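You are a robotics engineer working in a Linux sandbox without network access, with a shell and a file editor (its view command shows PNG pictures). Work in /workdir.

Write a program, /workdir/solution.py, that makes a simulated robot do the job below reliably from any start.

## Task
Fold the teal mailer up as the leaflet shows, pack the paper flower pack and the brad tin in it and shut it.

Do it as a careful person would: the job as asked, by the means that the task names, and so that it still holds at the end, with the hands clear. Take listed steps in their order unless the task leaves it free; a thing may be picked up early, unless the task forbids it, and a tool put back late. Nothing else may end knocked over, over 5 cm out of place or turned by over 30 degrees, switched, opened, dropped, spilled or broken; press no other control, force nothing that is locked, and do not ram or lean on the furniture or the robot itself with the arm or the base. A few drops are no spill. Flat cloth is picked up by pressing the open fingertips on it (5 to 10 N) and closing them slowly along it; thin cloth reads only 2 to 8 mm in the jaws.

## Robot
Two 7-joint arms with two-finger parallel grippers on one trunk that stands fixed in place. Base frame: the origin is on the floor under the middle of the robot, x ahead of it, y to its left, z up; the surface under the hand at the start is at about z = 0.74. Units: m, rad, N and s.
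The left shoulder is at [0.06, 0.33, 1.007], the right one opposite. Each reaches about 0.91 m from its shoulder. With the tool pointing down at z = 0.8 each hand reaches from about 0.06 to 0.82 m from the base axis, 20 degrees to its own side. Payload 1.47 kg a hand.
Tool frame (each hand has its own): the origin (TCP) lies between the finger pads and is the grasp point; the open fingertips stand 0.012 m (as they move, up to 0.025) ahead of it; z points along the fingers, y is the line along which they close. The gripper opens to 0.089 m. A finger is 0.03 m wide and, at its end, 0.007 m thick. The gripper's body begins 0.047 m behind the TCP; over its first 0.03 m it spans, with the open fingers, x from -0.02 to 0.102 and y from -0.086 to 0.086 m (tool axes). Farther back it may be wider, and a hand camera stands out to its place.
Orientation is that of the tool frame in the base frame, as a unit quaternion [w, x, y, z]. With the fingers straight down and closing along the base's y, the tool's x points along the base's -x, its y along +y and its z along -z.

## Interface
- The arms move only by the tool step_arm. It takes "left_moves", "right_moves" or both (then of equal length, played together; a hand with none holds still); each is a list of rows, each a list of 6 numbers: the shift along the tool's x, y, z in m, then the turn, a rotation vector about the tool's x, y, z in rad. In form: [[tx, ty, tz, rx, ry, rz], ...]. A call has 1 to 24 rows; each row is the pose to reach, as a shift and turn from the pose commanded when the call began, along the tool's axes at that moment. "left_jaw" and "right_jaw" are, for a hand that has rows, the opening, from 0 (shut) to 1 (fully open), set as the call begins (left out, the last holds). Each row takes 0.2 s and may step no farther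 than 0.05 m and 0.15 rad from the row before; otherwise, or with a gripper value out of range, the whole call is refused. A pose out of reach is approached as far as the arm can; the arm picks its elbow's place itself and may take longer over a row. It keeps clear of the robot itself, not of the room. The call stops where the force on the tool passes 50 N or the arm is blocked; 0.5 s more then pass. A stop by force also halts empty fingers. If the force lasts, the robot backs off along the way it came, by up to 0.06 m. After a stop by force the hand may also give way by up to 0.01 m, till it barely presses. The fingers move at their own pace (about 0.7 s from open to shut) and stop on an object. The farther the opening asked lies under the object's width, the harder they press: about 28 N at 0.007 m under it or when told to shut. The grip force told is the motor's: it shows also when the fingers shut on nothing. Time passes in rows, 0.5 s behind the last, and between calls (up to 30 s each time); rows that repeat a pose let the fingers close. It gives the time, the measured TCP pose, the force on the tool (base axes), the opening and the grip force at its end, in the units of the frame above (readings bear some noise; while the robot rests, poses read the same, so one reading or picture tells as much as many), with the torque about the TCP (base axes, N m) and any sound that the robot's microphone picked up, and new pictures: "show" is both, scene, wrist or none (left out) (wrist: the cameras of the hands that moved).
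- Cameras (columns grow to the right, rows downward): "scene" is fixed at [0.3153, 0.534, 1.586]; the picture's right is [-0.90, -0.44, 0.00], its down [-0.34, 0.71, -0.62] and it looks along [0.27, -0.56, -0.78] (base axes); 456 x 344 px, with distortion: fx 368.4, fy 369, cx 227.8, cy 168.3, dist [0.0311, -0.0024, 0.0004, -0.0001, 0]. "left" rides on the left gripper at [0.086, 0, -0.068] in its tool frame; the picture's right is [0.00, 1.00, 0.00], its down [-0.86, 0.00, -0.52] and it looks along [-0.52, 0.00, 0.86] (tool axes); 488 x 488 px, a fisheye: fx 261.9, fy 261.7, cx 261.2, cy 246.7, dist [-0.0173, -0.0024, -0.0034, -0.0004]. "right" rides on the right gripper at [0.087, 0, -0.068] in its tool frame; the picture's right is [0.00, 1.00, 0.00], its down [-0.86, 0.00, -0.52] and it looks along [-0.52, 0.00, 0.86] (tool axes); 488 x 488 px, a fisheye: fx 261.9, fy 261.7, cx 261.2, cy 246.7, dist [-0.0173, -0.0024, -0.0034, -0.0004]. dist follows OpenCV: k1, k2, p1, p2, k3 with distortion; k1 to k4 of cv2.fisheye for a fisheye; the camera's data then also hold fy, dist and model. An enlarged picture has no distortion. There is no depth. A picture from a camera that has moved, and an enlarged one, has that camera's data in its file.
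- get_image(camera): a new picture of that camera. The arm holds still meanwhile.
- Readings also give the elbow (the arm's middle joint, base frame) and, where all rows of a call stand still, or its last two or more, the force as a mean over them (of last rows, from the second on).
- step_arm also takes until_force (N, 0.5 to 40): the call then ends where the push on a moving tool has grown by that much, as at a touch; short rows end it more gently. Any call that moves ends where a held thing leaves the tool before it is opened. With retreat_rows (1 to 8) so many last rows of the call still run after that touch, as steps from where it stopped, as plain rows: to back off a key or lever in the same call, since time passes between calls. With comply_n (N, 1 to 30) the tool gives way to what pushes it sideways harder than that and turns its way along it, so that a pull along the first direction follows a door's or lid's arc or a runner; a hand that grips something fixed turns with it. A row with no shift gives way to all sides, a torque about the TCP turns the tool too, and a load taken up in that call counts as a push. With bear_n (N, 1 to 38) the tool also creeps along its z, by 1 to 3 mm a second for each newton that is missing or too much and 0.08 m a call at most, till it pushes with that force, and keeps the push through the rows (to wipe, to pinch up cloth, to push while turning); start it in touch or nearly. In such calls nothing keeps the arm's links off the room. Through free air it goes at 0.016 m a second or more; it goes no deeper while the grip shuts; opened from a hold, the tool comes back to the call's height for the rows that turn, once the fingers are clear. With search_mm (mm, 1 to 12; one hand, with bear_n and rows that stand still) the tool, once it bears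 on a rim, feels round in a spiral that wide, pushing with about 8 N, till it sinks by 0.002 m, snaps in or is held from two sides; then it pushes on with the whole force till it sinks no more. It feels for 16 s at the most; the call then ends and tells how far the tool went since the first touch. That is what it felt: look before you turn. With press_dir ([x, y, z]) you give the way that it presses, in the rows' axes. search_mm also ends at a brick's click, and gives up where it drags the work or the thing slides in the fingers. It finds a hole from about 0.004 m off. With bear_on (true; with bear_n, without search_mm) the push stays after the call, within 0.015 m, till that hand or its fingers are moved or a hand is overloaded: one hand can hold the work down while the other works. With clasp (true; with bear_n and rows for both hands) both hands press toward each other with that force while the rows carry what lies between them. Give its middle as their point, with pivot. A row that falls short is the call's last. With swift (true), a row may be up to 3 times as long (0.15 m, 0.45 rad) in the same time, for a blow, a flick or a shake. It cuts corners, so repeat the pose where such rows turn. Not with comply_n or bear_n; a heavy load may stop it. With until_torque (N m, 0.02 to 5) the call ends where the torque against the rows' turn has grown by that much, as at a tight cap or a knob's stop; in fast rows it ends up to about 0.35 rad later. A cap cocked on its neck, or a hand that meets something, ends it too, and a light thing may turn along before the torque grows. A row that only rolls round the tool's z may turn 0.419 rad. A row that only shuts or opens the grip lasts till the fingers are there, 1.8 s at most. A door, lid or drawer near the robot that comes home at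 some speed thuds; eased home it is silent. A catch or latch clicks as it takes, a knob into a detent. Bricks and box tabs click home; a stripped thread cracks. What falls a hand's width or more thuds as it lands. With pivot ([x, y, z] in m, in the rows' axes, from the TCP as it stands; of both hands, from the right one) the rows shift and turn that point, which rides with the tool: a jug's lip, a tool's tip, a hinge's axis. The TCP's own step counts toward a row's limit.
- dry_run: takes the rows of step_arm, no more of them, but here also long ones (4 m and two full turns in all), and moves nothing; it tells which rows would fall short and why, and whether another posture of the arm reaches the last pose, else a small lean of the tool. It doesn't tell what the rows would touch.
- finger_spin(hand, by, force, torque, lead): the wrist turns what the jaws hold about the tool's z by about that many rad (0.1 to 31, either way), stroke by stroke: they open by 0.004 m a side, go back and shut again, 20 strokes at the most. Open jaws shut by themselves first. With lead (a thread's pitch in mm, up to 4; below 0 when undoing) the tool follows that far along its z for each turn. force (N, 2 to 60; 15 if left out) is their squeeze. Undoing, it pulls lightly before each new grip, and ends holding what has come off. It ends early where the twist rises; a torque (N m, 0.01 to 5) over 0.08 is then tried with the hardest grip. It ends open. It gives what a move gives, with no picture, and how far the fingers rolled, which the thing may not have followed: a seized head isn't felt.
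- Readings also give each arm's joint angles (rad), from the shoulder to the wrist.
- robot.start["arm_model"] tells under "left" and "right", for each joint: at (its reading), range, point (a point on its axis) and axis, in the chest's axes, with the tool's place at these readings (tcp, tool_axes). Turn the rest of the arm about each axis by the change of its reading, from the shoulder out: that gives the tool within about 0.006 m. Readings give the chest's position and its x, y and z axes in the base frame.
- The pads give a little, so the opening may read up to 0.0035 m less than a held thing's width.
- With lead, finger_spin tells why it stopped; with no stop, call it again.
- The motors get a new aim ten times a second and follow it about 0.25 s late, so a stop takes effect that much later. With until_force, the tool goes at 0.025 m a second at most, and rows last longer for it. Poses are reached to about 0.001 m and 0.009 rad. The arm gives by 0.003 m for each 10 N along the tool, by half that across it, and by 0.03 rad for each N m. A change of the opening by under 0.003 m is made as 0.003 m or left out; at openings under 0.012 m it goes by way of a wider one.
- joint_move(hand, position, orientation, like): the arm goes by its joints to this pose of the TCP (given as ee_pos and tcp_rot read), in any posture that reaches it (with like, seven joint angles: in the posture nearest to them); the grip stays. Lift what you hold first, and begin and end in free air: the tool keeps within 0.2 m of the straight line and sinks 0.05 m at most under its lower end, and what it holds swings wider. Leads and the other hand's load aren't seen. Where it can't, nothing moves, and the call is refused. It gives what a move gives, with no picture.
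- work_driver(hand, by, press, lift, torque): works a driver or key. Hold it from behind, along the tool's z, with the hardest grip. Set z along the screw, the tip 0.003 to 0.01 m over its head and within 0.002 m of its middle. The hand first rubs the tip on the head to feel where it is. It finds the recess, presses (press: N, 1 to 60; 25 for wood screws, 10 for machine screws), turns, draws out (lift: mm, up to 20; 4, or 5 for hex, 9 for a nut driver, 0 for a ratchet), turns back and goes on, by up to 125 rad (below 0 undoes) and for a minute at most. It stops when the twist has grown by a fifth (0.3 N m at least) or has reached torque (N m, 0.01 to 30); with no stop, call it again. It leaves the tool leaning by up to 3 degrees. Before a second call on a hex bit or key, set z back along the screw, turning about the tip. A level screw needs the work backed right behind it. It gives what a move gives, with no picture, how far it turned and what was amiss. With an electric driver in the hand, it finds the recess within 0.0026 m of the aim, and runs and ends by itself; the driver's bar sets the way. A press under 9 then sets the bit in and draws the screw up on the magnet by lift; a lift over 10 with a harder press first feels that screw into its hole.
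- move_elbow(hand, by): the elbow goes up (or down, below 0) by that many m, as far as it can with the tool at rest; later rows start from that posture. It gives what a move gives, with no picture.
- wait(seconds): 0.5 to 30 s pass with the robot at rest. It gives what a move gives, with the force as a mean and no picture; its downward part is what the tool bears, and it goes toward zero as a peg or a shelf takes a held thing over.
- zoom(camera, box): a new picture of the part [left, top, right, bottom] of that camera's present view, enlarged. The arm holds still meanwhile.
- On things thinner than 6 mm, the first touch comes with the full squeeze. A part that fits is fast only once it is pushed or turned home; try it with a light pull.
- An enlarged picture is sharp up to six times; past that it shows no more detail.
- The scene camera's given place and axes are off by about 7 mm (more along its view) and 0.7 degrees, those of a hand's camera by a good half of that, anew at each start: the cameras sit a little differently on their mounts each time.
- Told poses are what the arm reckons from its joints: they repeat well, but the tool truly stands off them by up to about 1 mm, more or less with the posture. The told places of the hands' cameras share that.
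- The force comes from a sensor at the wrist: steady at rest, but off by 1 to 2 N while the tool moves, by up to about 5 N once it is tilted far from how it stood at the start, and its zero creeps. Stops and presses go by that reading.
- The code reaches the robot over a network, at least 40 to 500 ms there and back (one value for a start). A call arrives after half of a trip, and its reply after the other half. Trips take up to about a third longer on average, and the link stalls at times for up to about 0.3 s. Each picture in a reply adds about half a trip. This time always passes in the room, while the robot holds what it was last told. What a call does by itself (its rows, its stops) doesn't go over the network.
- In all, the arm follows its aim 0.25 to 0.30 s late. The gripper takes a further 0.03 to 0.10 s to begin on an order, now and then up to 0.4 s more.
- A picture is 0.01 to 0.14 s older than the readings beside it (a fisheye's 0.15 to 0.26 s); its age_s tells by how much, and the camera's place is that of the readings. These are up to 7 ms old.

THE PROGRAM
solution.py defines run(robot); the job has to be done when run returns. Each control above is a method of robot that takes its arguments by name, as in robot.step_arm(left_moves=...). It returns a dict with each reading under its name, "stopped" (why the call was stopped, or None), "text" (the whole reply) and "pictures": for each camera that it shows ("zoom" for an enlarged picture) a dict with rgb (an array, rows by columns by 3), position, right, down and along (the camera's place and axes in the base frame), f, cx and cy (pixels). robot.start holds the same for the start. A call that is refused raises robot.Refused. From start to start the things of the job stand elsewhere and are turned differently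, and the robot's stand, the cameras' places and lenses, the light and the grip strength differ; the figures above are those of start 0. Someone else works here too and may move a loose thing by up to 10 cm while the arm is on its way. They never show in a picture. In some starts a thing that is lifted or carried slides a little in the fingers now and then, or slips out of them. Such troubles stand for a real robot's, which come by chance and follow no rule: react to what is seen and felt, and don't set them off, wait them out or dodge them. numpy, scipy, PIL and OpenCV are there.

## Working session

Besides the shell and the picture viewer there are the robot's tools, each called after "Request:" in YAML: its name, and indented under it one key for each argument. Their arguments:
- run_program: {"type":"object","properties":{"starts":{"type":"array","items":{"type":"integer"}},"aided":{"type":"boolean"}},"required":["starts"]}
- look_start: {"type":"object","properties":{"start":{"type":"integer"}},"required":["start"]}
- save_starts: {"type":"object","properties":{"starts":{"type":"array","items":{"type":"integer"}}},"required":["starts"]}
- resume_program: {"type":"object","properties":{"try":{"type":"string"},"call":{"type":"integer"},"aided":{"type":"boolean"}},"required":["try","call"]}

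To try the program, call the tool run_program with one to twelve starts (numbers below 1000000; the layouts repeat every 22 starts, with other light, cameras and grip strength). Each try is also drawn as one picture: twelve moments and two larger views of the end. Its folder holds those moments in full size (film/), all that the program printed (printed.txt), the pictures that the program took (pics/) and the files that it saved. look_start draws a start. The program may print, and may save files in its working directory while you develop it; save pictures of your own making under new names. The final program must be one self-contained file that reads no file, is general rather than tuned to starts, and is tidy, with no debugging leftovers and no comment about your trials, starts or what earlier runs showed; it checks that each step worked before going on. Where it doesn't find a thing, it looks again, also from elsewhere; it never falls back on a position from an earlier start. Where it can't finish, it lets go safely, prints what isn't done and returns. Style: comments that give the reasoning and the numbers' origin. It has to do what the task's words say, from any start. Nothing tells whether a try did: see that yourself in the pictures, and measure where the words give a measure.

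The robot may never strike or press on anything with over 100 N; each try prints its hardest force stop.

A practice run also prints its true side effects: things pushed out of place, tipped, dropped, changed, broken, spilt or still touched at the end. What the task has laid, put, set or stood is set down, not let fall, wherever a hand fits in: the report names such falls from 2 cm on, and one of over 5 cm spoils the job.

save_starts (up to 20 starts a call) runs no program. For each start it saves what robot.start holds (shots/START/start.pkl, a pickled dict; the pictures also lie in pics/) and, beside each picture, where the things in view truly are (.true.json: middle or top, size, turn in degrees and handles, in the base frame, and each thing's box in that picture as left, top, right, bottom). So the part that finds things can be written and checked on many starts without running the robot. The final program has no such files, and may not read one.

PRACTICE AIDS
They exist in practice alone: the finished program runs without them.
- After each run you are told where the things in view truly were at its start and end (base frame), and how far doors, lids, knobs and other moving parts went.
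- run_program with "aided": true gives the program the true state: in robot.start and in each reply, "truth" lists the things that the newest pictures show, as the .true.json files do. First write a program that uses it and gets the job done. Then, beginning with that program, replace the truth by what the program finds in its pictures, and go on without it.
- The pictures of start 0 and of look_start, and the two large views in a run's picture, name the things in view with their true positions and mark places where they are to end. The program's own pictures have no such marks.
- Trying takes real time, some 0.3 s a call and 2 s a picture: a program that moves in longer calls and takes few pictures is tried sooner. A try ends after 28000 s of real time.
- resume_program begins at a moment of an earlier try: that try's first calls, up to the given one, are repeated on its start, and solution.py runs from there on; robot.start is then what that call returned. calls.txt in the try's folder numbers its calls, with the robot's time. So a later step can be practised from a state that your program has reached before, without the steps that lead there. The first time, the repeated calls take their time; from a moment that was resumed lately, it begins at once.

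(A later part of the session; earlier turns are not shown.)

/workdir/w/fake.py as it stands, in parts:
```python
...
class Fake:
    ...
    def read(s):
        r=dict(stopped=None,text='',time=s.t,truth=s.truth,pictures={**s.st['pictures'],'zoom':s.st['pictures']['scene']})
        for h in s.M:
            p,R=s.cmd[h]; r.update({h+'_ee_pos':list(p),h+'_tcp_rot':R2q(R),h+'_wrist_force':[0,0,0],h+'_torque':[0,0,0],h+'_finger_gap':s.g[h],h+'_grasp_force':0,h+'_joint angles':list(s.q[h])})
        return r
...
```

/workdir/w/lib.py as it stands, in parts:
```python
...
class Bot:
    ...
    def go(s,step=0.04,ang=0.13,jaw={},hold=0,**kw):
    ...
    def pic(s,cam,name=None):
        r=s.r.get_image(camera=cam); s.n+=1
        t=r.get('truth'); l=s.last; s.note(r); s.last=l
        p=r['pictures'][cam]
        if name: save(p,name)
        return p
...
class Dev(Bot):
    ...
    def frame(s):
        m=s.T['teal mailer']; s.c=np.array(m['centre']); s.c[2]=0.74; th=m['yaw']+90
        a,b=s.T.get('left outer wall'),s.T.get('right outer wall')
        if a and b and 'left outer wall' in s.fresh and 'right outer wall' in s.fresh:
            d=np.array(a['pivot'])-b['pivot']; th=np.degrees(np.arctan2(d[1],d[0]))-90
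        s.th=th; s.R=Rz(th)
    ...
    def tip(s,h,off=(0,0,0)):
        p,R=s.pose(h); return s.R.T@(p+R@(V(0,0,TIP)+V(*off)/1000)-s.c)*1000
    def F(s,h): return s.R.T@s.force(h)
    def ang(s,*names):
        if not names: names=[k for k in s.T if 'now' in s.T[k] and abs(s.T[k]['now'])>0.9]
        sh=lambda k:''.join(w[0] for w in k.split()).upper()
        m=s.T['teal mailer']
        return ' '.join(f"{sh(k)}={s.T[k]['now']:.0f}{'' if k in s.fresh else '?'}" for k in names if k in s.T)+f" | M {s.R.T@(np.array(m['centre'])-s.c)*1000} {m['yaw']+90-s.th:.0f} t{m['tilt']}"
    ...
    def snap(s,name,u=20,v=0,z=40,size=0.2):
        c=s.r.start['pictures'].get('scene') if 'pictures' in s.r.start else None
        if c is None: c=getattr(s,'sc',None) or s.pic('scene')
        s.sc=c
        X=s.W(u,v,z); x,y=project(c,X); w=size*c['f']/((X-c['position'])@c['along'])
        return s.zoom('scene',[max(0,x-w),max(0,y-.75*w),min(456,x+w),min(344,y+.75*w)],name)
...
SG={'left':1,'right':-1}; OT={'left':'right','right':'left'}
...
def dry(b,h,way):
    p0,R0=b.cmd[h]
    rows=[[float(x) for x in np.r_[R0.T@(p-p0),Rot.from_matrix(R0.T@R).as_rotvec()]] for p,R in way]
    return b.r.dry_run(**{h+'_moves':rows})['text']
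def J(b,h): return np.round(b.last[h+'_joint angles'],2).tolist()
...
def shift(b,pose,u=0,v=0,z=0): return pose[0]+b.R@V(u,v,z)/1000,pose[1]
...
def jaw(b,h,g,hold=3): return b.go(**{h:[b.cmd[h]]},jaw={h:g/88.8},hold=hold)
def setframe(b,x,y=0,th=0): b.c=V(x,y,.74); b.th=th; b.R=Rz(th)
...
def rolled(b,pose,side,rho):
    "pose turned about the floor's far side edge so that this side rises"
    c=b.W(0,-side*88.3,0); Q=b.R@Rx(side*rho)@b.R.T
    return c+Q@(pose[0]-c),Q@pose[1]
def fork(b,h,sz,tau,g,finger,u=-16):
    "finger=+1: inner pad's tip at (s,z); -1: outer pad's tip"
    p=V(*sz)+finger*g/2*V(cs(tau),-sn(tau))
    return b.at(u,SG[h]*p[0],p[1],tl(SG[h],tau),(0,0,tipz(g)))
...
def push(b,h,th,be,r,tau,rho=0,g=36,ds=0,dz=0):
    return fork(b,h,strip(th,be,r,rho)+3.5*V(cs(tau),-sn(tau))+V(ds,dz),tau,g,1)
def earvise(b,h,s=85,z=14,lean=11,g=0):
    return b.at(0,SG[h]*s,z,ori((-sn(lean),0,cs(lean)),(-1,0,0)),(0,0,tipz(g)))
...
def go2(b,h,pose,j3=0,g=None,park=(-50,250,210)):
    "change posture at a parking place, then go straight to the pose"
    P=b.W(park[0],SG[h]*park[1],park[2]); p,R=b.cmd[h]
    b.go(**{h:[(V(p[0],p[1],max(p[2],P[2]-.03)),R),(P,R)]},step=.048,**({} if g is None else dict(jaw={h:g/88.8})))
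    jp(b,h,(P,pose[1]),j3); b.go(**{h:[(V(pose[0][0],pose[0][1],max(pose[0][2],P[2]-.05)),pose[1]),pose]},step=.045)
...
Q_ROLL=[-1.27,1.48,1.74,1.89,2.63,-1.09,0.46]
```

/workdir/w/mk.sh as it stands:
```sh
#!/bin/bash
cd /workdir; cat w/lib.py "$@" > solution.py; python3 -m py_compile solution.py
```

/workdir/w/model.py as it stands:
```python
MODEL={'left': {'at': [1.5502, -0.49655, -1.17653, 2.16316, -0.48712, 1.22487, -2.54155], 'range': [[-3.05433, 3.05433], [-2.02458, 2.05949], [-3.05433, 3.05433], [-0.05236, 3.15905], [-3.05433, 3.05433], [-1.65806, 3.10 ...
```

Request:
resume_program:
  try: "023_start13"
  call: 137
  aided: true

```text
start 13: the program ran to its end; ended at 264 s after 14 calls; force stops 0; side effects: mailer left front ear is still touched; mailer left back ear is still touched; picture: runs/034_start13/film.png
truly, at the start (base frame, m): teal mailer middle [0.536, -0.007, 0.741], turned -84.0 degrees; paper flower pack middle [0.558, 0.322, 0.749], turned 82.0 degrees; teal mailer inside top [0.54, -0.007, 0.743], turned -84.0 degrees; brad tin middle [0.56, -0.358, 0.749], turned 81.0 degrees; teal mailer left inner wall middle [0.516, 0.178, 0.741], turned to 0.0 degrees (shut 90.0, open 0.0); teal mailer left wall top middle [0.519, 0.145, 0.741], turned to 0.0 degrees (shut 90.0, open 0.0); teal mailer right inner wall middle [0.556, -0.192, 0.741], turned to 0.0 degrees (shut 90.0, open 0.0); teal mailer right wall top middle [0.552, -0.159, 0.741], turned to 0.0 degrees (shut 90.0, open 0.0); teal mailer left outer wall middle [0.523, 0.111, 0.741], turned to -0.0 degrees (shut 90.0, open 0.0); teal mailer right front ear middle [0.465, -0.124, 0.741], turned to -0.0 degrees (shut 90.0, open 0.0); teal mailer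 left front ear middle [0.442, 0.092, 0.741], turned to -0.0 degrees (shut 90.0, open 0.0); teal mailer right outer wall middle [0.549, -0.125, 0.741], turned to -0.0 degrees (shut 90.0, open 0.0); teal mailer left back ear middle [0.606, 0.11, 0.741], turned to 0.0 degrees (shut 90.0, open 0.0); teal mailer right back ear middle [0.63, -0.106, 0.741], turned to 0.0 degrees (shut 90.0, open 0.0); teal mailer front wall middle [0.453, -0.016, 0.741], turned to 0.0 degrees (shut 90.0, open 0.0); teal mailer left lid wing middle [0.691, 0.11, 0.741], turned to 0.0 degrees (shut 90.0, open 0.0)
truly, at the end (base frame, m): teal mailer middle [0.495, 0.004, 0.742], turned -90.0 degrees; paper flower pack middle [0.558, 0.322, 0.749], turned 82.0 degrees; teal mailer inside top [0.499, 0.004, 0.743], turned -90.0 degrees; brad tin middle [0.56, -0.358, 0.749], turned 81.0 degrees; teal mailer left front ear middle [0.465, 0.089, 0.77], turned to 89.9 degrees (shut 90.0, open 0.0); teal mailer left back ear middle [0.526, 0.089, 0.772], turned to 89.9 degrees (shut 90.0, open 0.0); teal mailer right wall top middle [0.495, -0.081, 0.802], turned to 93.1 degrees (shut 90.0, open 0.0); teal mailer left outer wall middle [0.494, 0.123, 0.742], turned to 0.7 degrees (shut 90.0, open 0.0); teal mailer right outer wall middle [0.495, -0.085, 0.772], turned to 89.6 degrees (shut 90.0, open 0.0); teal mailer right inner wall middle [0.495, -0.077, 0.772], turned to 86.2 degrees (shut 90.0, open 0.0); teal mailer left wall top middle [0.494, 0.157, 0.742], turned to 0.2 degrees (shut 90.0, open 0.0); teal mailer right lid wing middle [0.557, -0.095, 0.854], turned to 0.0 degrees (shut 90.0, open 0.0); teal mailer right back ear middle [0.527, -0.081, 0.772], turned to 89.4 degrees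 (shut 90.0, open 0.0); teal mailer front wall middle [0.442, 0.004, 0.772], turned to 90.8 degrees (shut 90.0, open 0.0); teal mailer left lid wing middle [0.556, 0.104, 0.854], turned to 0.1 degrees (shut 90.0, open 0.0); teal mailer back wall middle [0.55, 0.004, 0.772], turned to 85.8 degrees (shut 90.0, open 0.0)
truly, parts that move: teal mailer left inner wall turns from 90 (shut) to 0 (open) degrees: 0 at the start, 0 to 0 on the way, 0 at the end; teal mailer left wall top turns from 90 (shut) to 0 (open) degrees: 0 at the start, 0 to 0.2 on the way, 0.2 at the end; teal mailer right inner wall turns from 90 (shut) to 0 (open) degrees: 0 at the start, 0 to 110.1 on the way, 86.2 at the end; teal mailer right wall top turns from 90 (shut) to 0 (open) degrees: 0 at the start, 0 to 94.1 on the way, 93.1 at the end; teal mailer left outer wall turns from 90 (shut) to 0 (open) degrees: -0 at the start, -0 to 0.7 on the way, 0.7 at the end; teal mailer right front ear turns from 90 (shut) to 0 (open) degrees: -0 at the start, -0 to 89.5 on the way, 89.5 at the end; teal mailer left front ear turns from 90 (shut) to 0 (open) degrees: -0 at the start, -0 to 89.9 on the way, 89.9 at the end; teal mailer right outer wall turns from 90 (shut) to 0 (open) degrees: -0 at the start, -0 to 90.4 on the way, 89.6 at the end
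[0.494, 0.003, 0.74] -0.3237015249202102
[2] open [-14.5 -84.4  23. ] F [0.4 0.  0.3] ROW=90 RWT=78 RIW=101 BW=86 FW=91 | M [1. 1. 2.] 0 t0 0.0244
[5] up [-14.2 -84.5  77.9] F [0.5 0.2 0.1] ROW=90 RWT=79 RIW=100 BW=86 FW=91 | M [1. 1. 2.] 0 t0 0.0
[6] 67 [-15.3 -81.   65.7] F [0.6 0.  0. ] ROW=90 RWT=79 RIW=100 BW=86 FW=91 | M [1. 1. 2.] 0 t0 0.0
   TEXT 6 ['heard: click, click']
[7] 65 [-15.4 -81.   64.8] F [0.7 0.  2.9] ROW=90 RWT=81 RIW=98 BW=86 FW=91 | M [1. 1. 2.] 0 t0 0.0
[8] 63 [-15.3 -81.   64.6] F [0.4 0.  5.7] ROW=90 RWT=81 RIW=98 BW=86 FW=91 | M [1. 1. 1.] 0 t0 0.0
[9] 61 [-15.3 -80.8  64.4] F [-1.5 -0.3 10.2] ROW=90 RWT=81 RIW=98 BW=86 FW=91 | M [1. 1. 1.] 0 t0 0.0
[10] 58 [-14.9 -80.   63.8] F [-4.7  0.2 16. ] ROW=90 RWT=87 RIW=94 BW=86 FW=91 | M [1. 1. 1.] 0 t0 0.0
[11] 55 [-15.1 -79.5  63. ] F [-6.7 -0.  20.1] ROW=90 RWT=94 RIW=87 BW=86 FW=91 | M [1. 1. 1.] 0 t0 0.0
   off right 12.1
[12] 51 [-15.  -79.5  62.9] F [-10.4  -1.3  28.3] ROW=90 RWT=94 RIW=86 BW=86 FW=91 | M [1. 1. 1.] 0 t0 0.0
[14] up [-16.5 -85.1  78.6] F [0.4 0.1 0.2] ROW=90 RWT=93 RIW=86 BW=86 FW=91 | M [1. 1. 2.] 0 t0 0.0
{'name': 'teal mailer right inner wall', 'centre': [0.495, -0.077, 0.772], 'handles': [[0.495, -0.077, 0.75]], 'moves': 'turns', 'axis': [-1.0, 0.0, 0.0], 'pivot': [0.495, -0.078, 0.802], 'now': 86.2, 'shut_open': [90.0, 0.0]} {'name': 'teal mailer right wall top', 'centre': [0.495, -0.081, 0.802], 'moves': 'turns', 'axis': [-1.0, 0.0, 0.0], 'pivot': [0.495, -0.085, 0.803], 'now': 93.1, 'shut_open': [90.0, 0.0]}
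```

```bash
cd /workdir
cat > w/e17.py <<'E'
def run(robot):
    b=Dev(robot); b.M=MODEL; b.pic('right'); b.frame(); print(b.c.tolist(),b.th)
    h='right'; o='left'
    N=[h+' outer wall',h+' wall top',h+' inner wall','back wall','front wall']
    def rep(m): print(f'[{b.n}] {m}',b.tip(h),'F',b.F(h),b.ang(*N),b.last[h+'_finger_gap'],b.last[h+'_grasp_force'])
    b.go(**{h:[fork(b,h,(90.2,8),0,36,-1)]},step=.003); rep('deep')
    for g in (28,22,18,14,9,0):
        b.go(**{h:[fork(b,h,(90,8),0,max(g,9),-1)]},step=.003); jaw(b,h,g); rep(g)
    b.pic(h,'a')
    p=b.cmd[h]; jaw(b,h,24); rep('open'); b.go(**{h:[shift(b,p,z=70)]},step=.01); jaw(b,h,0); rep('up')
    for z in (65,62,58):
        b.go(**{h:[fork(b,h,(82,z),0,0,0)]},step=.003); rep(z)
    b.go(**{h:[fork(b,h,(85,80),0,0,0)]},step=.01); b.pic(h,'b'); rep('up')
E
sh w/mk.sh w/model.py w/e17.py
```

```text
(no output)
```

Request:
resume_program:
  try: "033_start13"
  call: 132
  aided: true

```text
start 13: the program ran to its end; ended at 278 s after 23 calls; force stops 0; side effects: mailer left front ear is still touched; mailer left back ear is still touched; picture: runs/035_start13/film.png
truly, at the start (base frame, m): teal mailer middle [0.536, -0.007, 0.741], turned -84.0 degrees; paper flower pack middle [0.558, 0.322, 0.749], turned 82.0 degrees; teal mailer inside top [0.54, -0.007, 0.743], turned -84.0 degrees; brad tin middle [0.56, -0.358, 0.749], turned 81.0 degrees; teal mailer left inner wall middle [0.516, 0.178, 0.741], turned to 0.0 degrees (shut 90.0, open 0.0); teal mailer left wall top middle [0.519, 0.145, 0.741], turned to 0.0 degrees (shut 90.0, open 0.0); teal mailer right inner wall middle [0.556, -0.192, 0.741], turned to 0.0 degrees (shut 90.0, open 0.0); teal mailer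 right wall top middle [0.552, -0.159, 0.741], turned to 0.0 degrees (shut 90.0, open 0.0); teal mailer left outer wall middle [0.523, 0.111, 0.741], turned to -0.0 degrees (shut 90.0, open 0.0); teal mailer right front ear middle [0.465, -0.124, 0.741], turned to -0.0 degrees (shut 90.0, open 0.0); teal mailer left front ear middle [0.442, 0.092, 0.741], turned to -0.0 degrees (shut 90.0, open 0.0); teal mailer right outer wall middle [0.549, -0.125, 0.741], turned to -0.0 degrees (shut 90.0, open 0.0); teal mailer left back ear middle [0.606, 0.11, 0.741], turned to 0.0 degrees (shut 90.0, open 0.0); teal mailer right back ear middle [0.63, -0.106, 0.741], turned to 0.0 degrees (shut 90.0, open 0.0); teal mailer front wall middle [0.453, -0.016, 0.741], turned to 0.0 degrees (shut 90.0, open 0.0); teal mailer left lid wing middle [0.691, 0.11, 0.741], turned to 0.0 degrees (shut 90.0, open 0.0)
truly, at the end (base frame, m): teal mailer middle [0.495, 0.003, 0.742], turned -90.0 degrees; paper flower pack middle [0.558, 0.322, 0.749], turned 82.0 degrees; teal mailer inside top [0.499, 0.003, 0.743], turned -90.0 degrees; brad tin middle [0.56, -0.358, 0.749], turned 81.0 degrees; teal mailer left front ear middle [0.465, 0.088, 0.771], turned to 89.9 degrees (shut 90.0, open 0.0); teal mailer left back ear middle [0.527, 0.088, 0.772], turned to 89.9 degrees (shut 90.0, open 0.0); teal mailer right wall top middle [0.495, -0.082, 0.803], turned to 83.9 degrees (shut 90.0, open 0.0); teal mailer left outer wall middle [0.495, 0.122, 0.742], turned to 0.7 degrees (shut 90.0, open 0.0); teal mailer right inner wall middle [0.495, -0.079, 0.773], turned to 95.4 degrees (shut 90.0, open 0.0); teal mailer right outer wall middle [0.495, -0.086, 0.772], turned to 89.5 degrees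 (shut 90.0, open 0.0); teal mailer right front ear middle [0.465, -0.082, 0.771], turned to 89.5 degrees (shut 90.0, open 0.0); teal mailer left wall top middle [0.495, 0.156, 0.742], turned to 0.4 degrees (shut 90.0, open 0.0); teal mailer right lid wing middle [0.556, -0.096, 0.854], turned to 0.0 degrees (shut 90.0, open 0.0); teal mailer right back ear middle [0.527, -0.082, 0.772], turned to 89.4 degrees (shut 90.0, open 0.0); teal mailer front wall middle [0.441, 0.003, 0.772], turned to 89.3 degrees (shut 90.0, open 0.0); teal mailer left lid wing middle [0.556, 0.102, 0.854], turned to -0.6 degrees (shut 90.0, open 0.0)
truly, parts that move: teal mailer left inner wall turns from 90 (shut) to 0 (open) degrees: 0 at the start, 0 to 0.2 on the way, 0.2 at the end; teal mailer left wall top turns from 90 (shut) to 0 (open) degrees: 0 at the start, 0 to 0.5 on the way, 0.4 at the end; teal mailer right inner wall turns from 90 (shut) to 0 (open) degrees: 0 at the start, 0 to 109.2 on the way, 95.4 at the end; teal mailer right wall top turns from 90 (shut) to 0 (open) degrees: 0 at the start, 0 to 98.7 on the way, 83.9 at the end; teal mailer left outer wall turns from 90 (shut) to 0 (open) degrees: -0 at the start, -0 to 14.1 on the way, 0.7 at the end; teal mailer right front ear turns from 90 (shut) to 0 (open) degrees: -0 at the start, -0 to 98.5 on the way, 89.5 at the end; teal mailer left front ear turns from 90 (shut) to 0 (open) degrees: -0 at the start, -0 to 96.4 on the way, 89.9 at the end; teal mailer right outer wall turns from 90 (shut) to 0 (open) degrees: -0 at the start, -0 to 90.6 on the way, 89.5 at the end
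[0.495, 0.003, 0.74] 0.0
[2] deep [-16.7 -72.6   8. ] F [ 0.  -0.4  3.4] ROW=90 RWT=99 RIW=55 BW=86 FW=89 | M [0. 0. 1.] 0 t0 0.036 0.2
[4] 28 [-16.3 -76.5   7.5] F [0.1 1.  0. ] ROW=89 RWT=98 RIW=62 BW=86 FW=89 | M [ 1. -1.  2.] 0 t0 0.0293 1.7
[6] 22 [-16.4 -78.4   8.1] F [-0.1  1.   0.8] ROW=89 RWT=89 RIW=75 BW=86 FW=89 | M [ 1. -1.  2.] 0 t0 0.0256 8.1
[8] 18 [-16.6 -80.9   8.3] F [0.3 1.2 0.8] ROW=89 RWT=80 RIW=89 BW=86 FW=89 | M [ 0. -1.  2.] 0 t0 0.0208 7.7
[10] 14 [-16.2 -82.9   8.3] F [-0.2  2.3  1.2] ROW=89 RWT=73 RIW=99 BW=86 FW=89 | M [ 1. -1.  1.] 0 t0 0.0168 7.5
[12] 9 [-16.1 -85.9   8.5] F [-0.3  1.4  2.8] ROW=90 RWT=70 RIW=108 BW=86 FW=89 | M [ 1. -1.  1.] 0 t0 0.0115 4.2
[14] 0 [-16.1 -86.4   8.4] F [-0.3  0.5  2.9] ROW=90 RWT=71 RIW=109 BW=86 FW=89 | M [ 1. -1.  1.] 0 t0 0.0092 18.9
[16] open [-16.5 -85.9   7.6] F [0.6 0.  0.2] ROW=90 RWT=77 RIW=102 BW=86 FW=89 | M [0. 0. 2.] 0 t0 0.0244 0.1
[18] up [-16.4 -86.1  77.8] F [ 0.6 -0.1  0.1] ROW=90 RWT=78 RIW=101 BW=86? FW=89 | M [0. 0. 2.] 0 t0 0.0 19.9
   TEXT 18 ['heard: click, click']
[19] 65 [-16.4 -82.3  65.1] F [ 0.1 -0.1  2.2] ROW=90 RWT=80 RIW=99 BW=86? FW=89 | M [0. 0. 1.] 0 t0 0.0 20.6
[20] 62 [-16.4 -81.5  64.6] F [-1.1 -0.4  7.7] ROW=90 RWT=80 RIW=99 BW=86? FW=89 | M [0. 0. 1.] 0 t0 0.0 20.1
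[21] 58 [-16.3 -81.   64.2] F [-2.7 -0.8 13.4] ROW=90 RWT=84 RIW=97 BW=86? FW=89 | M [0. 0. 1.] 0 t0 0.0 20.0
[23] up [-16.  -85.1  79.7] F [ 0.4 -0.1  0.1] ROW=90 RWT=84 RIW=95 BW=86? FW=89 | M [0. 0. 1.] 0 t0 0.0 20.5
```

```bash
cd /workdir
cat > w/e18.py <<'E'
def run(robot):
    b=Dev(robot); b.M=MODEL; b.pic('right'); b.frame(); print(b.c.tolist(),b.th)
    h='right'; o='left'
    N=['back wall','front wall','left back ear','left front ear','right wall top']
    b.rep('start',*N)
    jaw(b,o,30); b.go(left=[earvise(b,o,85,90)],step=.02); b.pic(o,'a'); b.rep('free',*N)
    b.go(left=[earvise(b,o,150,130)]); b.r.wait(seconds=5); b.pic(o,'b'); b.rep('free',*N)
    b.snap('c',20,0,60)
E
sh w/mk.sh w/model.py w/e18.py
```

```text
(no output)
```

Request:
resume_program:
  try: "035_start13"
  call: 155
  aided: true

```text
start 13: the program ran to its end; ended at 289 s after 9 calls; force stops 0; side effects: none; picture: runs/036_start13/film.png
truly, at the start (base frame, m): teal mailer middle [0.536, -0.007, 0.741], turned -84.0 degrees; paper flower pack middle [0.558, 0.322, 0.749], turned 82.0 degrees; teal mailer inside top [0.54, -0.007, 0.743], turned -84.0 degrees; brad tin middle [0.56, -0.358, 0.749], turned 81.0 degrees; teal mailer left inner wall middle [0.516, 0.178, 0.741], turned to 0.0 degrees (shut 90.0, open 0.0); teal mailer left wall top middle [0.519, 0.145, 0.741], turned to 0.0 degrees (shut 90.0, open 0.0); teal mailer right inner wall middle [0.556, -0.192, 0.741], turned to 0.0 degrees (shut 90.0, open 0.0); teal mailer right wall top middle [0.552, -0.159, 0.741], turned to 0.0 degrees (shut 90.0, open 0.0); teal mailer left outer wall middle [0.523, 0.111, 0.741], turned to -0.0 degrees (shut 90.0, open 0.0); teal mailer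 right front ear middle [0.465, -0.124, 0.741], turned to -0.0 degrees (shut 90.0, open 0.0); teal mailer left front ear middle [0.442, 0.092, 0.741], turned to -0.0 degrees (shut 90.0, open 0.0); teal mailer right outer wall middle [0.549, -0.125, 0.741], turned to -0.0 degrees (shut 90.0, open 0.0); teal mailer left back ear middle [0.606, 0.11, 0.741], turned to 0.0 degrees (shut 90.0, open 0.0); teal mailer right back ear middle [0.63, -0.106, 0.741], turned to 0.0 degrees (shut 90.0, open 0.0); teal mailer front wall middle [0.453, -0.016, 0.741], turned to 0.0 degrees (shut 90.0, open 0.0); teal mailer left lid wing middle [0.691, 0.11, 0.741], turned to 0.0 degrees (shut 90.0, open 0.0)
truly, at the end (base frame, m): teal mailer middle [0.495, 0.003, 0.741], turned -90.0 degrees; paper flower pack middle [0.558, 0.322, 0.749], turned 82.0 degrees; teal mailer inside top [0.499, 0.003, 0.743], turned -90.0 degrees; brad tin middle [0.56, -0.358, 0.749], turned 81.0 degrees; teal mailer right wall top middle [0.496, -0.082, 0.803], turned to 83.9 degrees (shut 90.0, open 0.0); teal mailer right inner wall middle [0.496, -0.079, 0.773], turned to 95.4 degrees (shut 90.0, open 0.0); teal mailer right outer wall middle [0.496, -0.086, 0.772], turned to 89.6 degrees (shut 90.0, open 0.0); teal mailer right front ear middle [0.465, -0.082, 0.771], turned to 89.5 degrees (shut 90.0, open 0.0); teal mailer right lid wing middle [0.554, -0.096, 0.855], turned to 0.0 degrees (shut 90.0, open 0.0); teal mailer right back ear middle [0.527, -0.082, 0.772], turned to 89.5 degrees (shut 90.0, open 0.0); teal mailer left lid wing middle [0.554, 0.102, 0.855], turned to -0.6 degrees (shut 90.0, open 0.0); teal mailer lid middle [0.554, 0.003, 0.854], turned to -0.3 degrees (shut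 90.0, open 0.0); teal mailer front wall middle [0.442, 0.003, 0.772], turned to 89.3 degrees (shut 90.0, open 0.0); teal mailer back wall middle [0.55, 0.003, 0.772], turned to 87.5 degrees (shut 90.0, open 0.0); teal mailer left front ear middle [0.465, 0.088, 0.771], turned to 89.9 degrees (shut 90.0, open 0.0); teal mailer left back ear middle [0.526, 0.088, 0.772], turned to 89.9 degrees (shut 90.0, open 0.0)
truly, parts that move: teal mailer left inner wall turns from 90 (shut) to 0 (open) degrees: 0 at the start, 0 to 0.2 on the way, 0.2 at the end; teal mailer left wall top turns from 90 (shut) to 0 (open) degrees: 0 at the start, 0 to 0.4 on the way, 0.4 at the end; teal mailer right inner wall turns from 90 (shut) to 0 (open) degrees: 0 at the start, 0 to 109.2 on the way, 95.4 at the end; teal mailer right wall top turns from 90 (shut) to 0 (open) degrees: 0 at the start, 0 to 98.7 on the way, 83.9 at the end; teal mailer left outer wall turns from 90 (shut) to 0 (open) degrees: -0 at the start, -0 to 0.8 on the way, 0.7 at the end; teal mailer right front ear turns from 90 (shut) to 0 (open) degrees: -0 at the start, -0 to 95.3 on the way, 89.5 at the end; teal mailer left front ear turns from 90 (shut) to 0 (open) degrees: -0 at the start, -0 to 89.9 on the way, 89.9 at the end; teal mailer right outer wall turns from 90 (shut) to 0 (open) degrees: -0 at the start, -0 to 90.4 on the way, 89.6 at the end
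[0.495, 0.003, 0.74] 0.0
[1] start: L[-0.  84.8 14.5] F[-0.5  0.4  0.9] R[-16.2 -85.1  79.5] F[ 0.5 -0.1  0.1] BW=86 FW=89 LBE=90 LFE=90 RWT=84 | M [0. 0. 2.] 0 t0
[4] free: L[ 0.4 85.4 89.5] F[ 0.2  0.1 -0.3] R[-16.2 -85.1  79.3] F[ 0.4 -0.1  0.1] BW=88? FW=89 LBE=90 LFE=90 RWT=84 | M [0. 0. 1.] 0 t0
[6] free: L[  0.1 149.  130.1] F[ 0.3  0.  -0.4] R[-16.2 -85.2  79.4] F[0.4 0.1 0.4] BW=88 FW=89 LBE=90 LFE=90 RWT=84 | M [0. 0. 1.] 0 t0
   TEXT 8 ['2.61 times; it has an f, cx and cy of its own']
```

```bash
cd /workdir
cat > w/f_side.py <<'E'
def side(b,h,j3=-1.2):
    o=OT[h]; s=SG[h]; G=36
    N=[h+' outer wall',h+' wall top',h+' inner wall',h+' back ear',h+' front ear','back wall','front wall']
    def rep(m,sh=None):
        t=b.tip(h); print(f'[{b.n}] {m}',t[1:],'F',b.F(h),'V',b.F(o),b.ang(*N))
        if np.abs(b.F(h)).max()>19: raise SystemExit
    v0=b.cmd[o]
    if j3 is not None: go2(b,h,push(b,h,15,0,45,62,15,ds=50,dz=70),j3,G)
    b.go(**{o:[rolled(b,v0,s,r) for r in (5,10,15)],h:[push(b,h,15,0,45,62,15,ds=45,dz=-14)]},step=.02); b.pic(h,h+'s0'); rep('rolled')
    b.go(**{h:[push(b,h,15,0,45,62,15,dz=-14)]},step=.015)
    K=np.linspace(0,1,11)
    b.go(**{o:[rolled(b,v0,s,15*(1-k)) for k in K],h:[push(b,h,15+35*k,0,45,62,15*(1-k),dz=-14*(1-k)) for k in K]}); rep('50')
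    b.go(**{h:[push(b,h,50+40*k,0,45,62-17*k) for k in K]}); b.pic(h,h+'s1'); rep('90')
    b.go(**{h:[push(b,h,90,45*k,45-9*k,45-7*k) for k in K]+[push(b,h,90,45+45*k,36-9*k,38-8*k) for k in K]}); rep('b90')
    b.go(**{h:[fork(b,h,(90.2,z),tau,G,-1) for z,tau in ((44,24),(34,14),(24,4),(8,0))]},step=.003); rep('deep')
    for g in (26,18,10,0):
        b.go(**{h:[fork(b,h,(90,8),0,max(g+2,9),-1)]*3},jaw={h:g/88.8},step=.003)
    rep(b.last[h+'_finger_gap'])
    p=b.cmd[h]; jaw(b,h,24,1); b.go(**{h:[shift(b,p,z=70)]},step=.01); jaw(b,h,0,2)
    b.go(**{h:[fork(b,h,(82,z),0,0,0) for z in (66,57)]},step=.003); rep('pressed')
    b.go(**{h:[fork(b,h,(85,80),0,0,0)]},step=.01); b.pic(h,h+'s2'); rep('up')
E
cat > w/e19.py <<'E'
def run(robot):
    b=Dev(robot); b.M=MODEL; b.pic('right'); b.frame(); print(b.c.tolist(),b.th)
    h='right'
    jaw(b,h,26,1); b.go(right=[fork(b,h,(85,14),0,0,0)],step=.01); jaw(b,h,0,1); b.rep('vise','back wall')
    side(b,'left',Q_ROLL)
    jaw(b,h,26,1); b.go(right=[fork(b,h,(85,90),0,0,0),fork(b,h,(200,150),0,0,0)],left=[fork(b,'left',(85,90),0,0,0),fork(b,'left',(200,150),0,0,0)],step=.015)
    b.snap('c',20,0,60); b.pic('right','d'); b.rep('end')
E
sh w/mk.sh w/model.py w/f_side.py w/e19.py
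```

```text
(no output)
```

Request:
resume_program:
  try: "036_start13"
  call: 163
  aided: true

```text
start 13: the program ran to its end; ended at 342 s after 29 calls; force stops 0; side effects: none; picture: runs/037_start13/film.png
truly, at the start (base frame, m): teal mailer middle [0.536, -0.007, 0.741], turned -84.0 degrees; paper flower pack middle [0.558, 0.322, 0.749], turned 82.0 degrees; teal mailer inside top [0.54, -0.007, 0.743], turned -84.0 degrees; brad tin middle [0.56, -0.358, 0.749], turned 81.0 degrees; teal mailer left inner wall middle [0.516, 0.178, 0.741], turned to 0.0 degrees (shut 90.0, open 0.0); teal mailer left wall top middle [0.519, 0.145, 0.741], turned to 0.0 degrees (shut 90.0, open 0.0); teal mailer right inner wall middle [0.556, -0.192, 0.741], turned to 0.0 degrees (shut 90.0, open 0.0); teal mailer right wall top middle [0.552, -0.159, 0.741], turned to 0.0 degrees (shut 90.0, open 0.0); teal mailer left outer wall middle [0.523, 0.111, 0.741], turned to -0.0 degrees (shut 90.0, open 0.0); teal mailer right front ear middle [0.465, -0.124, 0.741], turned to -0.0 degrees (shut 90.0, open 0.0); teal mailer left front ear middle [0.442, 0.092, 0.741], turned to -0.0 degrees (shut 90.0, open 0.0); teal mailer right outer wall middle [0.549, -0.125, 0.741], turned to -0.0 degrees (shut 90.0, open 0.0); teal mailer left back ear middle [0.606, 0.11, 0.741], turned to 0.0 degrees (shut 90.0, open 0.0); teal mailer right back ear middle [0.63, -0.106, 0.741], turned to 0.0 degrees (shut 90.0, open 0.0); teal mailer front wall middle [0.453, -0.016, 0.741], turned to 0.0 degrees (shut 90.0, open 0.0); teal mailer left lid wing middle [0.691, 0.11, 0.741], turned to 0.0 degrees (shut 90.0, open 0.0)
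truly, at the end (base frame, m): teal mailer middle [0.496, 0.003, 0.741], turned -90.0 degrees; paper flower pack middle [0.558, 0.322, 0.749], turned 82.0 degrees; teal mailer inside top [0.5, 0.003, 0.743], turned -90.0 degrees; brad tin middle [0.56, -0.358, 0.749], turned 81.0 degrees; teal mailer right lid wing middle [0.554, -0.096, 0.855], turned to 0.0 degrees (shut 90.0, open 0.0); teal mailer right wall top middle [0.496, -0.082, 0.803], turned to 84.4 degrees (shut 90.0, open 0.0); teal mailer left wall top middle [0.497, 0.129, 0.792], turned to 57.4 degrees (shut 90.0, open 0.0); teal mailer left inner wall middle [0.497, 0.104, 0.814], turned to 32.6 degrees (shut 90.0, open 0.0); teal mailer left lid wing middle [0.555, 0.102, 0.855], turned to -0.6 degrees (shut 90.0, open 0.0); teal mailer right outer wall middle [0.496, -0.085, 0.772], turned to 89.6 degrees (shut 90.0, open 0.0); teal mailer right inner wall middle [0.496, -0.079, 0.773], turned to 95.6 degrees (shut 90.0, open 0.0); teal mailer right back ear middle [0.527, -0.082, 0.771], turned to 89.5 degrees (shut 90.0, open 0.0); teal mailer left outer wall middle [0.497, 0.111, 0.765], turned to 51.1 degrees (shut 90.0, open 0.0); teal mailer left front ear middle [0.466, 0.089, 0.771], turned to 88.7 degrees (shut 90.0, open 0.0); teal mailer left back ear middle [0.528, 0.089, 0.771], turned to 88.3 degrees (shut 90.0, open 0.0); teal mailer tuck flap middle [0.557, 0.003, 0.933], turned to 0.1 degrees (shut 90.0, open 0.0)
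truly, parts that move: teal mailer left inner wall turns from 90 (shut) to 0 (open) degrees: 0 at the start, 0 to 61.8 on the way, 32.6 at the end; teal mailer left wall top turns from 90 (shut) to 0 (open) degrees: 0 at the start, 0 to 99.7 on the way, 57.4 at the end; teal mailer right inner wall turns from 90 (shut) to 0 (open) degrees: 0 at the start, 0 to 96.2 on the way, 95.6 at the end; teal mailer right wall top turns from 90 (shut) to 0 (open) degrees: 0 at the start, 0 to 84.5 on the way, 84.4 at the end; teal mailer left outer wall turns from 90 (shut) to 0 (open) degrees: -0 at the start, -0 to 90.4 on the way, 51.1 at the end; teal mailer right front ear turns from 90 (shut) to 0 (open) degrees: -0 at the start, -0 to -0 on the way, -0 at the end; teal mailer left front ear turns from 90 (shut) to 0 (open) degrees: -0 at the start, -0 to 90.1 on the way, 88.7 at the end; teal mailer right outer wall turns from 90 (shut) to 0 (open) degrees: -0 at the start, -0 to 90.3 on the way, 89.6 at the end
[0.495, 0.003, 0.74] 0.0
[4] vise: L[ -0.1 149.9 129.3] F[0.2 0.1 0.1] R[-16.4 -85.4  13.5] F[0.7 0.  0.4] BW=88 | M [0. 0. 2.] 0 t0
[9] rolled [247.6  37.6] F [ 0.7  0.2 -0.2] V [0.7 0.1 0.5] LOW=1 LWT=0 LIW=0 LBE=90? LFE=90 BW=88 FW=89 | M [ 1. -4. 24.] 0 t15
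[11] 50 [174.4  64.8] F [ 0.2  0.9 -0.8] V [ 0.6 -0.4  0.9] LOW=44 LWT=7 LIW=6 LBE=90 LFE=90 BW=88 FW=89 | M [2. 0. 3.] 0 t1
[13] 90 [108.6  99.2] F [0.1 1.2 0. ] V [ 0.8 -0.5  0.8] LOW=84 LWT=6 LIW=5 LBE=90 LFE=90 BW=88? FW=89 | M [2. 0. 2.] 0 t0
[14] b90 [75.  62.1] F [0.5 0.5 2.9] V [0.5 0.1 0.7] LOW=88 LWT=67 LIW=12 LBE=90 LFE=90 BW=88? FW=89 | M [1. 0. 2.] 0 t0
   off left 37.2
[15] deep [73.3 45.1] F [-0.4  0.7  3.1] V [0.6 0.3 0.5] LOW=90 LWT=99 LIW=13 LBE=90 LFE=90 BW=88? FW=89 | M [1. 0. 2.] 0 t0
   off left 35.9
   off left 34.8
   off left 33.7
   off left 33.8
[19] 0.0156 [84. 43.] F [ 0.2 -2.1  5.1] V [1.3 3.1 0.4] LOW=89 LWT=99 LIW=62 LBE=89 LFE=89 BW=88? FW=89 | M [1. 1. 2.] 0 t0
   off left 34.2
   off left 41.3
   off left 41.2
   off left 37.8
[23] pressed [98.2 87.3] F [0.  0.1 0.2] V [0.6 0.  0.3] LOW=51 LWT=57 LIW=33 LBE=88 LFE=89 BW=88? FW=89 | M [2. 0. 2.] 0 t0
   off left 41.9
[25] up [108.6 108.8] F [ 0.3  0.  -0.2] V [ 0.8 -0.3  0.4] LOW=51 LWT=57 LIW=33 LBE=88? LFE=89 BW=88 FW=89 | M [2. 0. 2.] 0 t0
   off left 49.0
   TEXT 28 ['2.61 times; it has an f, cx and cy of its own']
[29] end: L[-15.5 239.2 138.1] F[0.1 0.  0.1] R[ -16.1 -200.6  149.2] F[0.7 0.1 0.6] RWT=84 RIW=96 ROW=90 RBE=90 FW=89? BW=88? LFE=89 LBE=88 LWT=57 LOW=51 LIW=33 | M [1. 0. 1.] 0 t0
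```

View /workdir/runs/037_start13/film.png

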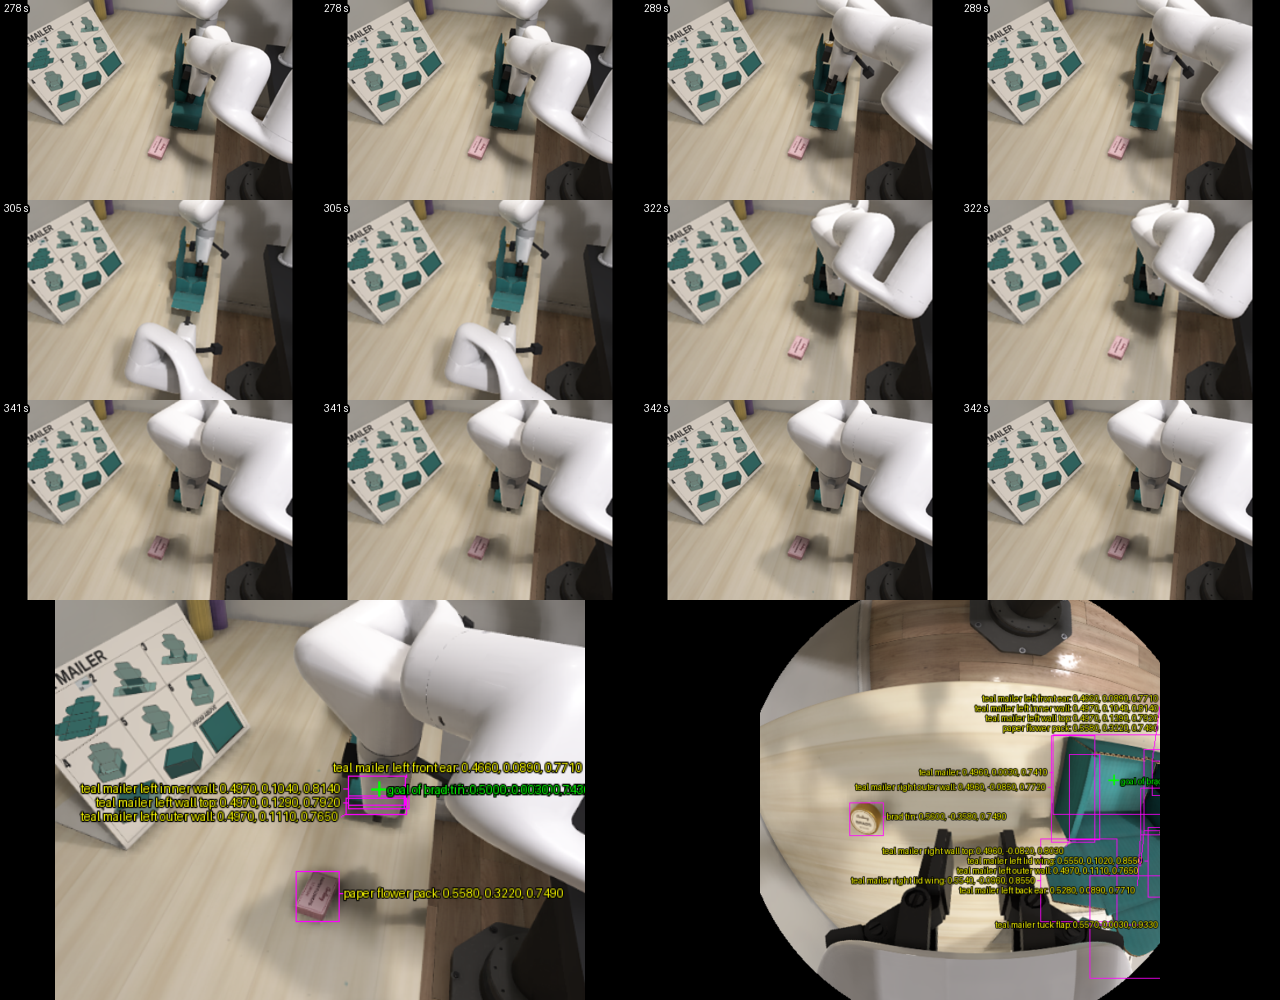

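```bash
cd /workdir; cat w/plan.py w/k4.py w/k2.py; python3 - <<'E'
exec(open('w/model.py').read())
import numpy as np
np.set_printoptions(precision=3,suppress=True)
for k in ('at','range','point','axis'): print(k,np.array(MODEL['left'][k]).tolist())
E
```

```text
import sys; sys.path.insert(0,'/workdir/w')
from k2 import *
def sc(h,Q):
    rg=np.array(M[h]['range']); q=Q[:,:7]; el=np.array([fk(M[h],x)[2][3] for x in q[::2]]); y=el[:,1]*SG[h]
    parts=[(q-rg[:,0]).min(),(rg[:,1]-q).min(),np.abs(q[:,5]).min()-.05,np.abs(q[:,1]).min()+.25 if np.abs(np.diff(q[:,2])).max()>.12 else 9,(el[:,2].min()-.92)*5,(y.min()-.08)*4,(.72-y.max())*4,q[:,3].min()-.2]
    return min(min(parts),.6)-30*Q[:,7].max()-2*max(0,np.abs(np.diff(q,axis=0)).max()-.25),el
def plan(name,h,way,n=40,top=3):
    res=[]
    for q in family(h,way[0],n):
        Q=follow(h,q,way,.04,.13); s,el=sc(h,Q); res.append((s,q,Q,el))
    res.sort(key=lambda r:-r[0])
    for s,q,Q,el in res[:top]:
        print(f'{name:8s} {s:5.2f}',np.round(q,2).tolist(),' '.join(f'{a:.1f}:{b:.1f}' for a,b in zip(Q.min(0)[:7],Q.max(0)[:7])),f'elb y{el[:,1].min():.2f}:{el[:,1].max():.2f} z{el[:,2].min():.2f}')
def parked(b,h,way,park=(-50,250,210)):
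    P=b.W(park[0],SG[h]*park[1],park[2]); p,R=way[0]
    return [(P,R),(V(p[0],p[1],max(p[2],P[2]-.05)),R)]+way
import sys; sys.path.insert(0,'/workdir/w')
from plan import *
b=F(.495)
K=np.linspace(0,1,5)
def roll(h): return [push(b,h,30,0,45,62,ds=50,dz=40)]+[push(b,h,30+60*k,0,45,62-17*k) for k in K]+[push(b,h,90,90*k,45-18*k,45-15*k) for k in K]+[fork(b,h,(90,22),0,9,-1),fork(b,h,(81,80),0,0,0)]
h='right'
way=[shift(b,cdrag(b,h,32,100),-20)]+[cdrag(b,h,d) for d in (32,20,10,0)]
plan('cdrag',h,parked(b,h,way))
plan('rollR',h,parked(b,h,roll(h)))
h='left'
plan('earvL',h,parked(b,h,[earvise(b,h,90,110),earvise(b,h)]))
plan('rollL',h,parked(b,h,roll(h)))
import sys; sys.path.insert(0,'/workdir/w')
from lib import *
M=pickle.load(open('/workdir/shots/0/start.pkl','rb'))['arm_model']
np.set_printoptions(precision=2)
class F:
    def __init__(s,x,y=0,th=0): s.c=V(x,y,.74); s.R=Rz(th)
    W=Dev.W; at=Dev.at
def follow(h,q,way,step=.015,ang=.06):
    out=[]; p,R=fk(M[h],q)[:2]
    for p1,R1 in way:
        w=Rot.from_matrix(R.T@R1).as_rotvec(); n=int(max(1,np.linalg.norm(p1-p)/step,np.linalg.norm(w)/ang))
        for k in range(1,n+1): q,e=ik(M[h],p+(p1-p)*k/n,R@rv(w*k/n),q,it=30); out.append(np.r_[q,e])
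        p,R=p1,R1
    return np.array(out)
def check(name,h,way,j3=0):
    q=posture(M[h],way[0],j3); Q=follow(h,q,way)
    el=np.array([fk(M[h],x[:7])[2][3] for x in Q[::3]])
    print(f'{name:14s}',' '.join(f'{a:5.2f}:{b:5.2f}' for a,b in zip(Q.min(0)[:7],Q.max(0)[:7])),f'e{Q[:,7].max():.3f} dq{np.abs(np.diff(Q[:,:7],axis=0)).max():.2f} elbow',el.min(0))
def family(h,pose,n=40,seed=0):
    rng=np.random.default_rng(seed); rg=np.array(M[h]['range']); out=[]
    for k in range(n*4):
        q,e=ik(M[h],*pose,rng.uniform(rg[:,0]*.6,rg[:,1]*.8),it=60); q=(q+np.pi)%(2*np.pi)-np.pi
        if e<1e-3 and (q>rg[:,0]).all() and (q<rg[:,1]).all() and fk(M[h],q)[2][3][2]>.95 and all(np.abs(q-o).max()>.25 for o in out): out.append(q)
        if len(out)>=n: break
    return out
def score(h,Q):
    rg=np.array(M[h]['range']); q=Q[:,:7]
    return min((q-rg[:,0]).min(),(rg[:,1]-q).min()+.1,.4)-30*Q[:,7].max()-2*max(0,np.abs(np.diff(q,axis=0)).max()-.15)
def search(name,h,way,n=24,top=2):
    res=[]
    for q in family(h,way[0],n):
        Q=follow(h,q,way,.03,.1); res.append((score(h,Q),q,Q))
    res.sort(key=lambda r:-r[0])
    for s,q,Q in res[:top]:
        el=np.array([fk(M[h],x[:7])[2][3] for x in Q[::3]])
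        print(f'{name:12s} {s:5.2f}',q,' '.join(f'{a:5.2f}:{b:5.2f}' for a,b in zip(Q.min(0)[:7],Q.max(0)[:7])),f'e{Q[:,7].max():.3f} dq{np.abs(np.diff(Q[:,:7],axis=0)).max():.2f} elb',el.min(0))
at [1.5502, -0.49655, -1.17653, 2.16316, -0.48712, 1.22487, -2.54155]
range [[-3.05433, 3.05433], [-2.02458, 2.05949], [-3.05433, 3.05433], [-0.05236, 3.15905], [-3.05433, 3.05433], [-1.65806, 3.10669], [-3.05433, 3.05433]]
point [[0.06, 0.33, 0.0], [0.06, 0.33, 0.0], [0.0571, 0.4696, 0.2576], [0.1059, 0.4528, 0.2672], [0.4117, 0.288, 0.2156], [0.4117, 0.288, 0.2156], [0.4745, 0.2452, 0.1186]]
axis [[0.0, 0.0, -1.0], [0.9998, 0.0206, 0.0], [0.0098, -0.4763, -0.8792], [0.3674, 0.8195, -0.4399], [-0.7771, 0.5303, 0.339], [0.5639, 0.8259, 0.0006], [-0.0004, -0.0004, 1.0]]
```

```bash
cd /workdir
cat > w/e20.py <<'E'
def run(robot):
    b=Dev(robot); b.M=MODEL; setframe(b,.495,.003); h='left'
    print(J(b,'left'),J(b,'right'),b.last['left_elbow'],b.last['right_elbow'])
    way=[fork(b,h,(90.2,z),tau,36,-1) for z,tau in ((44,24),(34,14),(24,4),(8,0))]
    print(dry(b,h,way))
    r=b.go(left=way,step=.01); print(r['text'][:600]); print(J(b,h))
E
sh w/mk.sh w/model.py w/e20.py
```

```text
(no output)
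```

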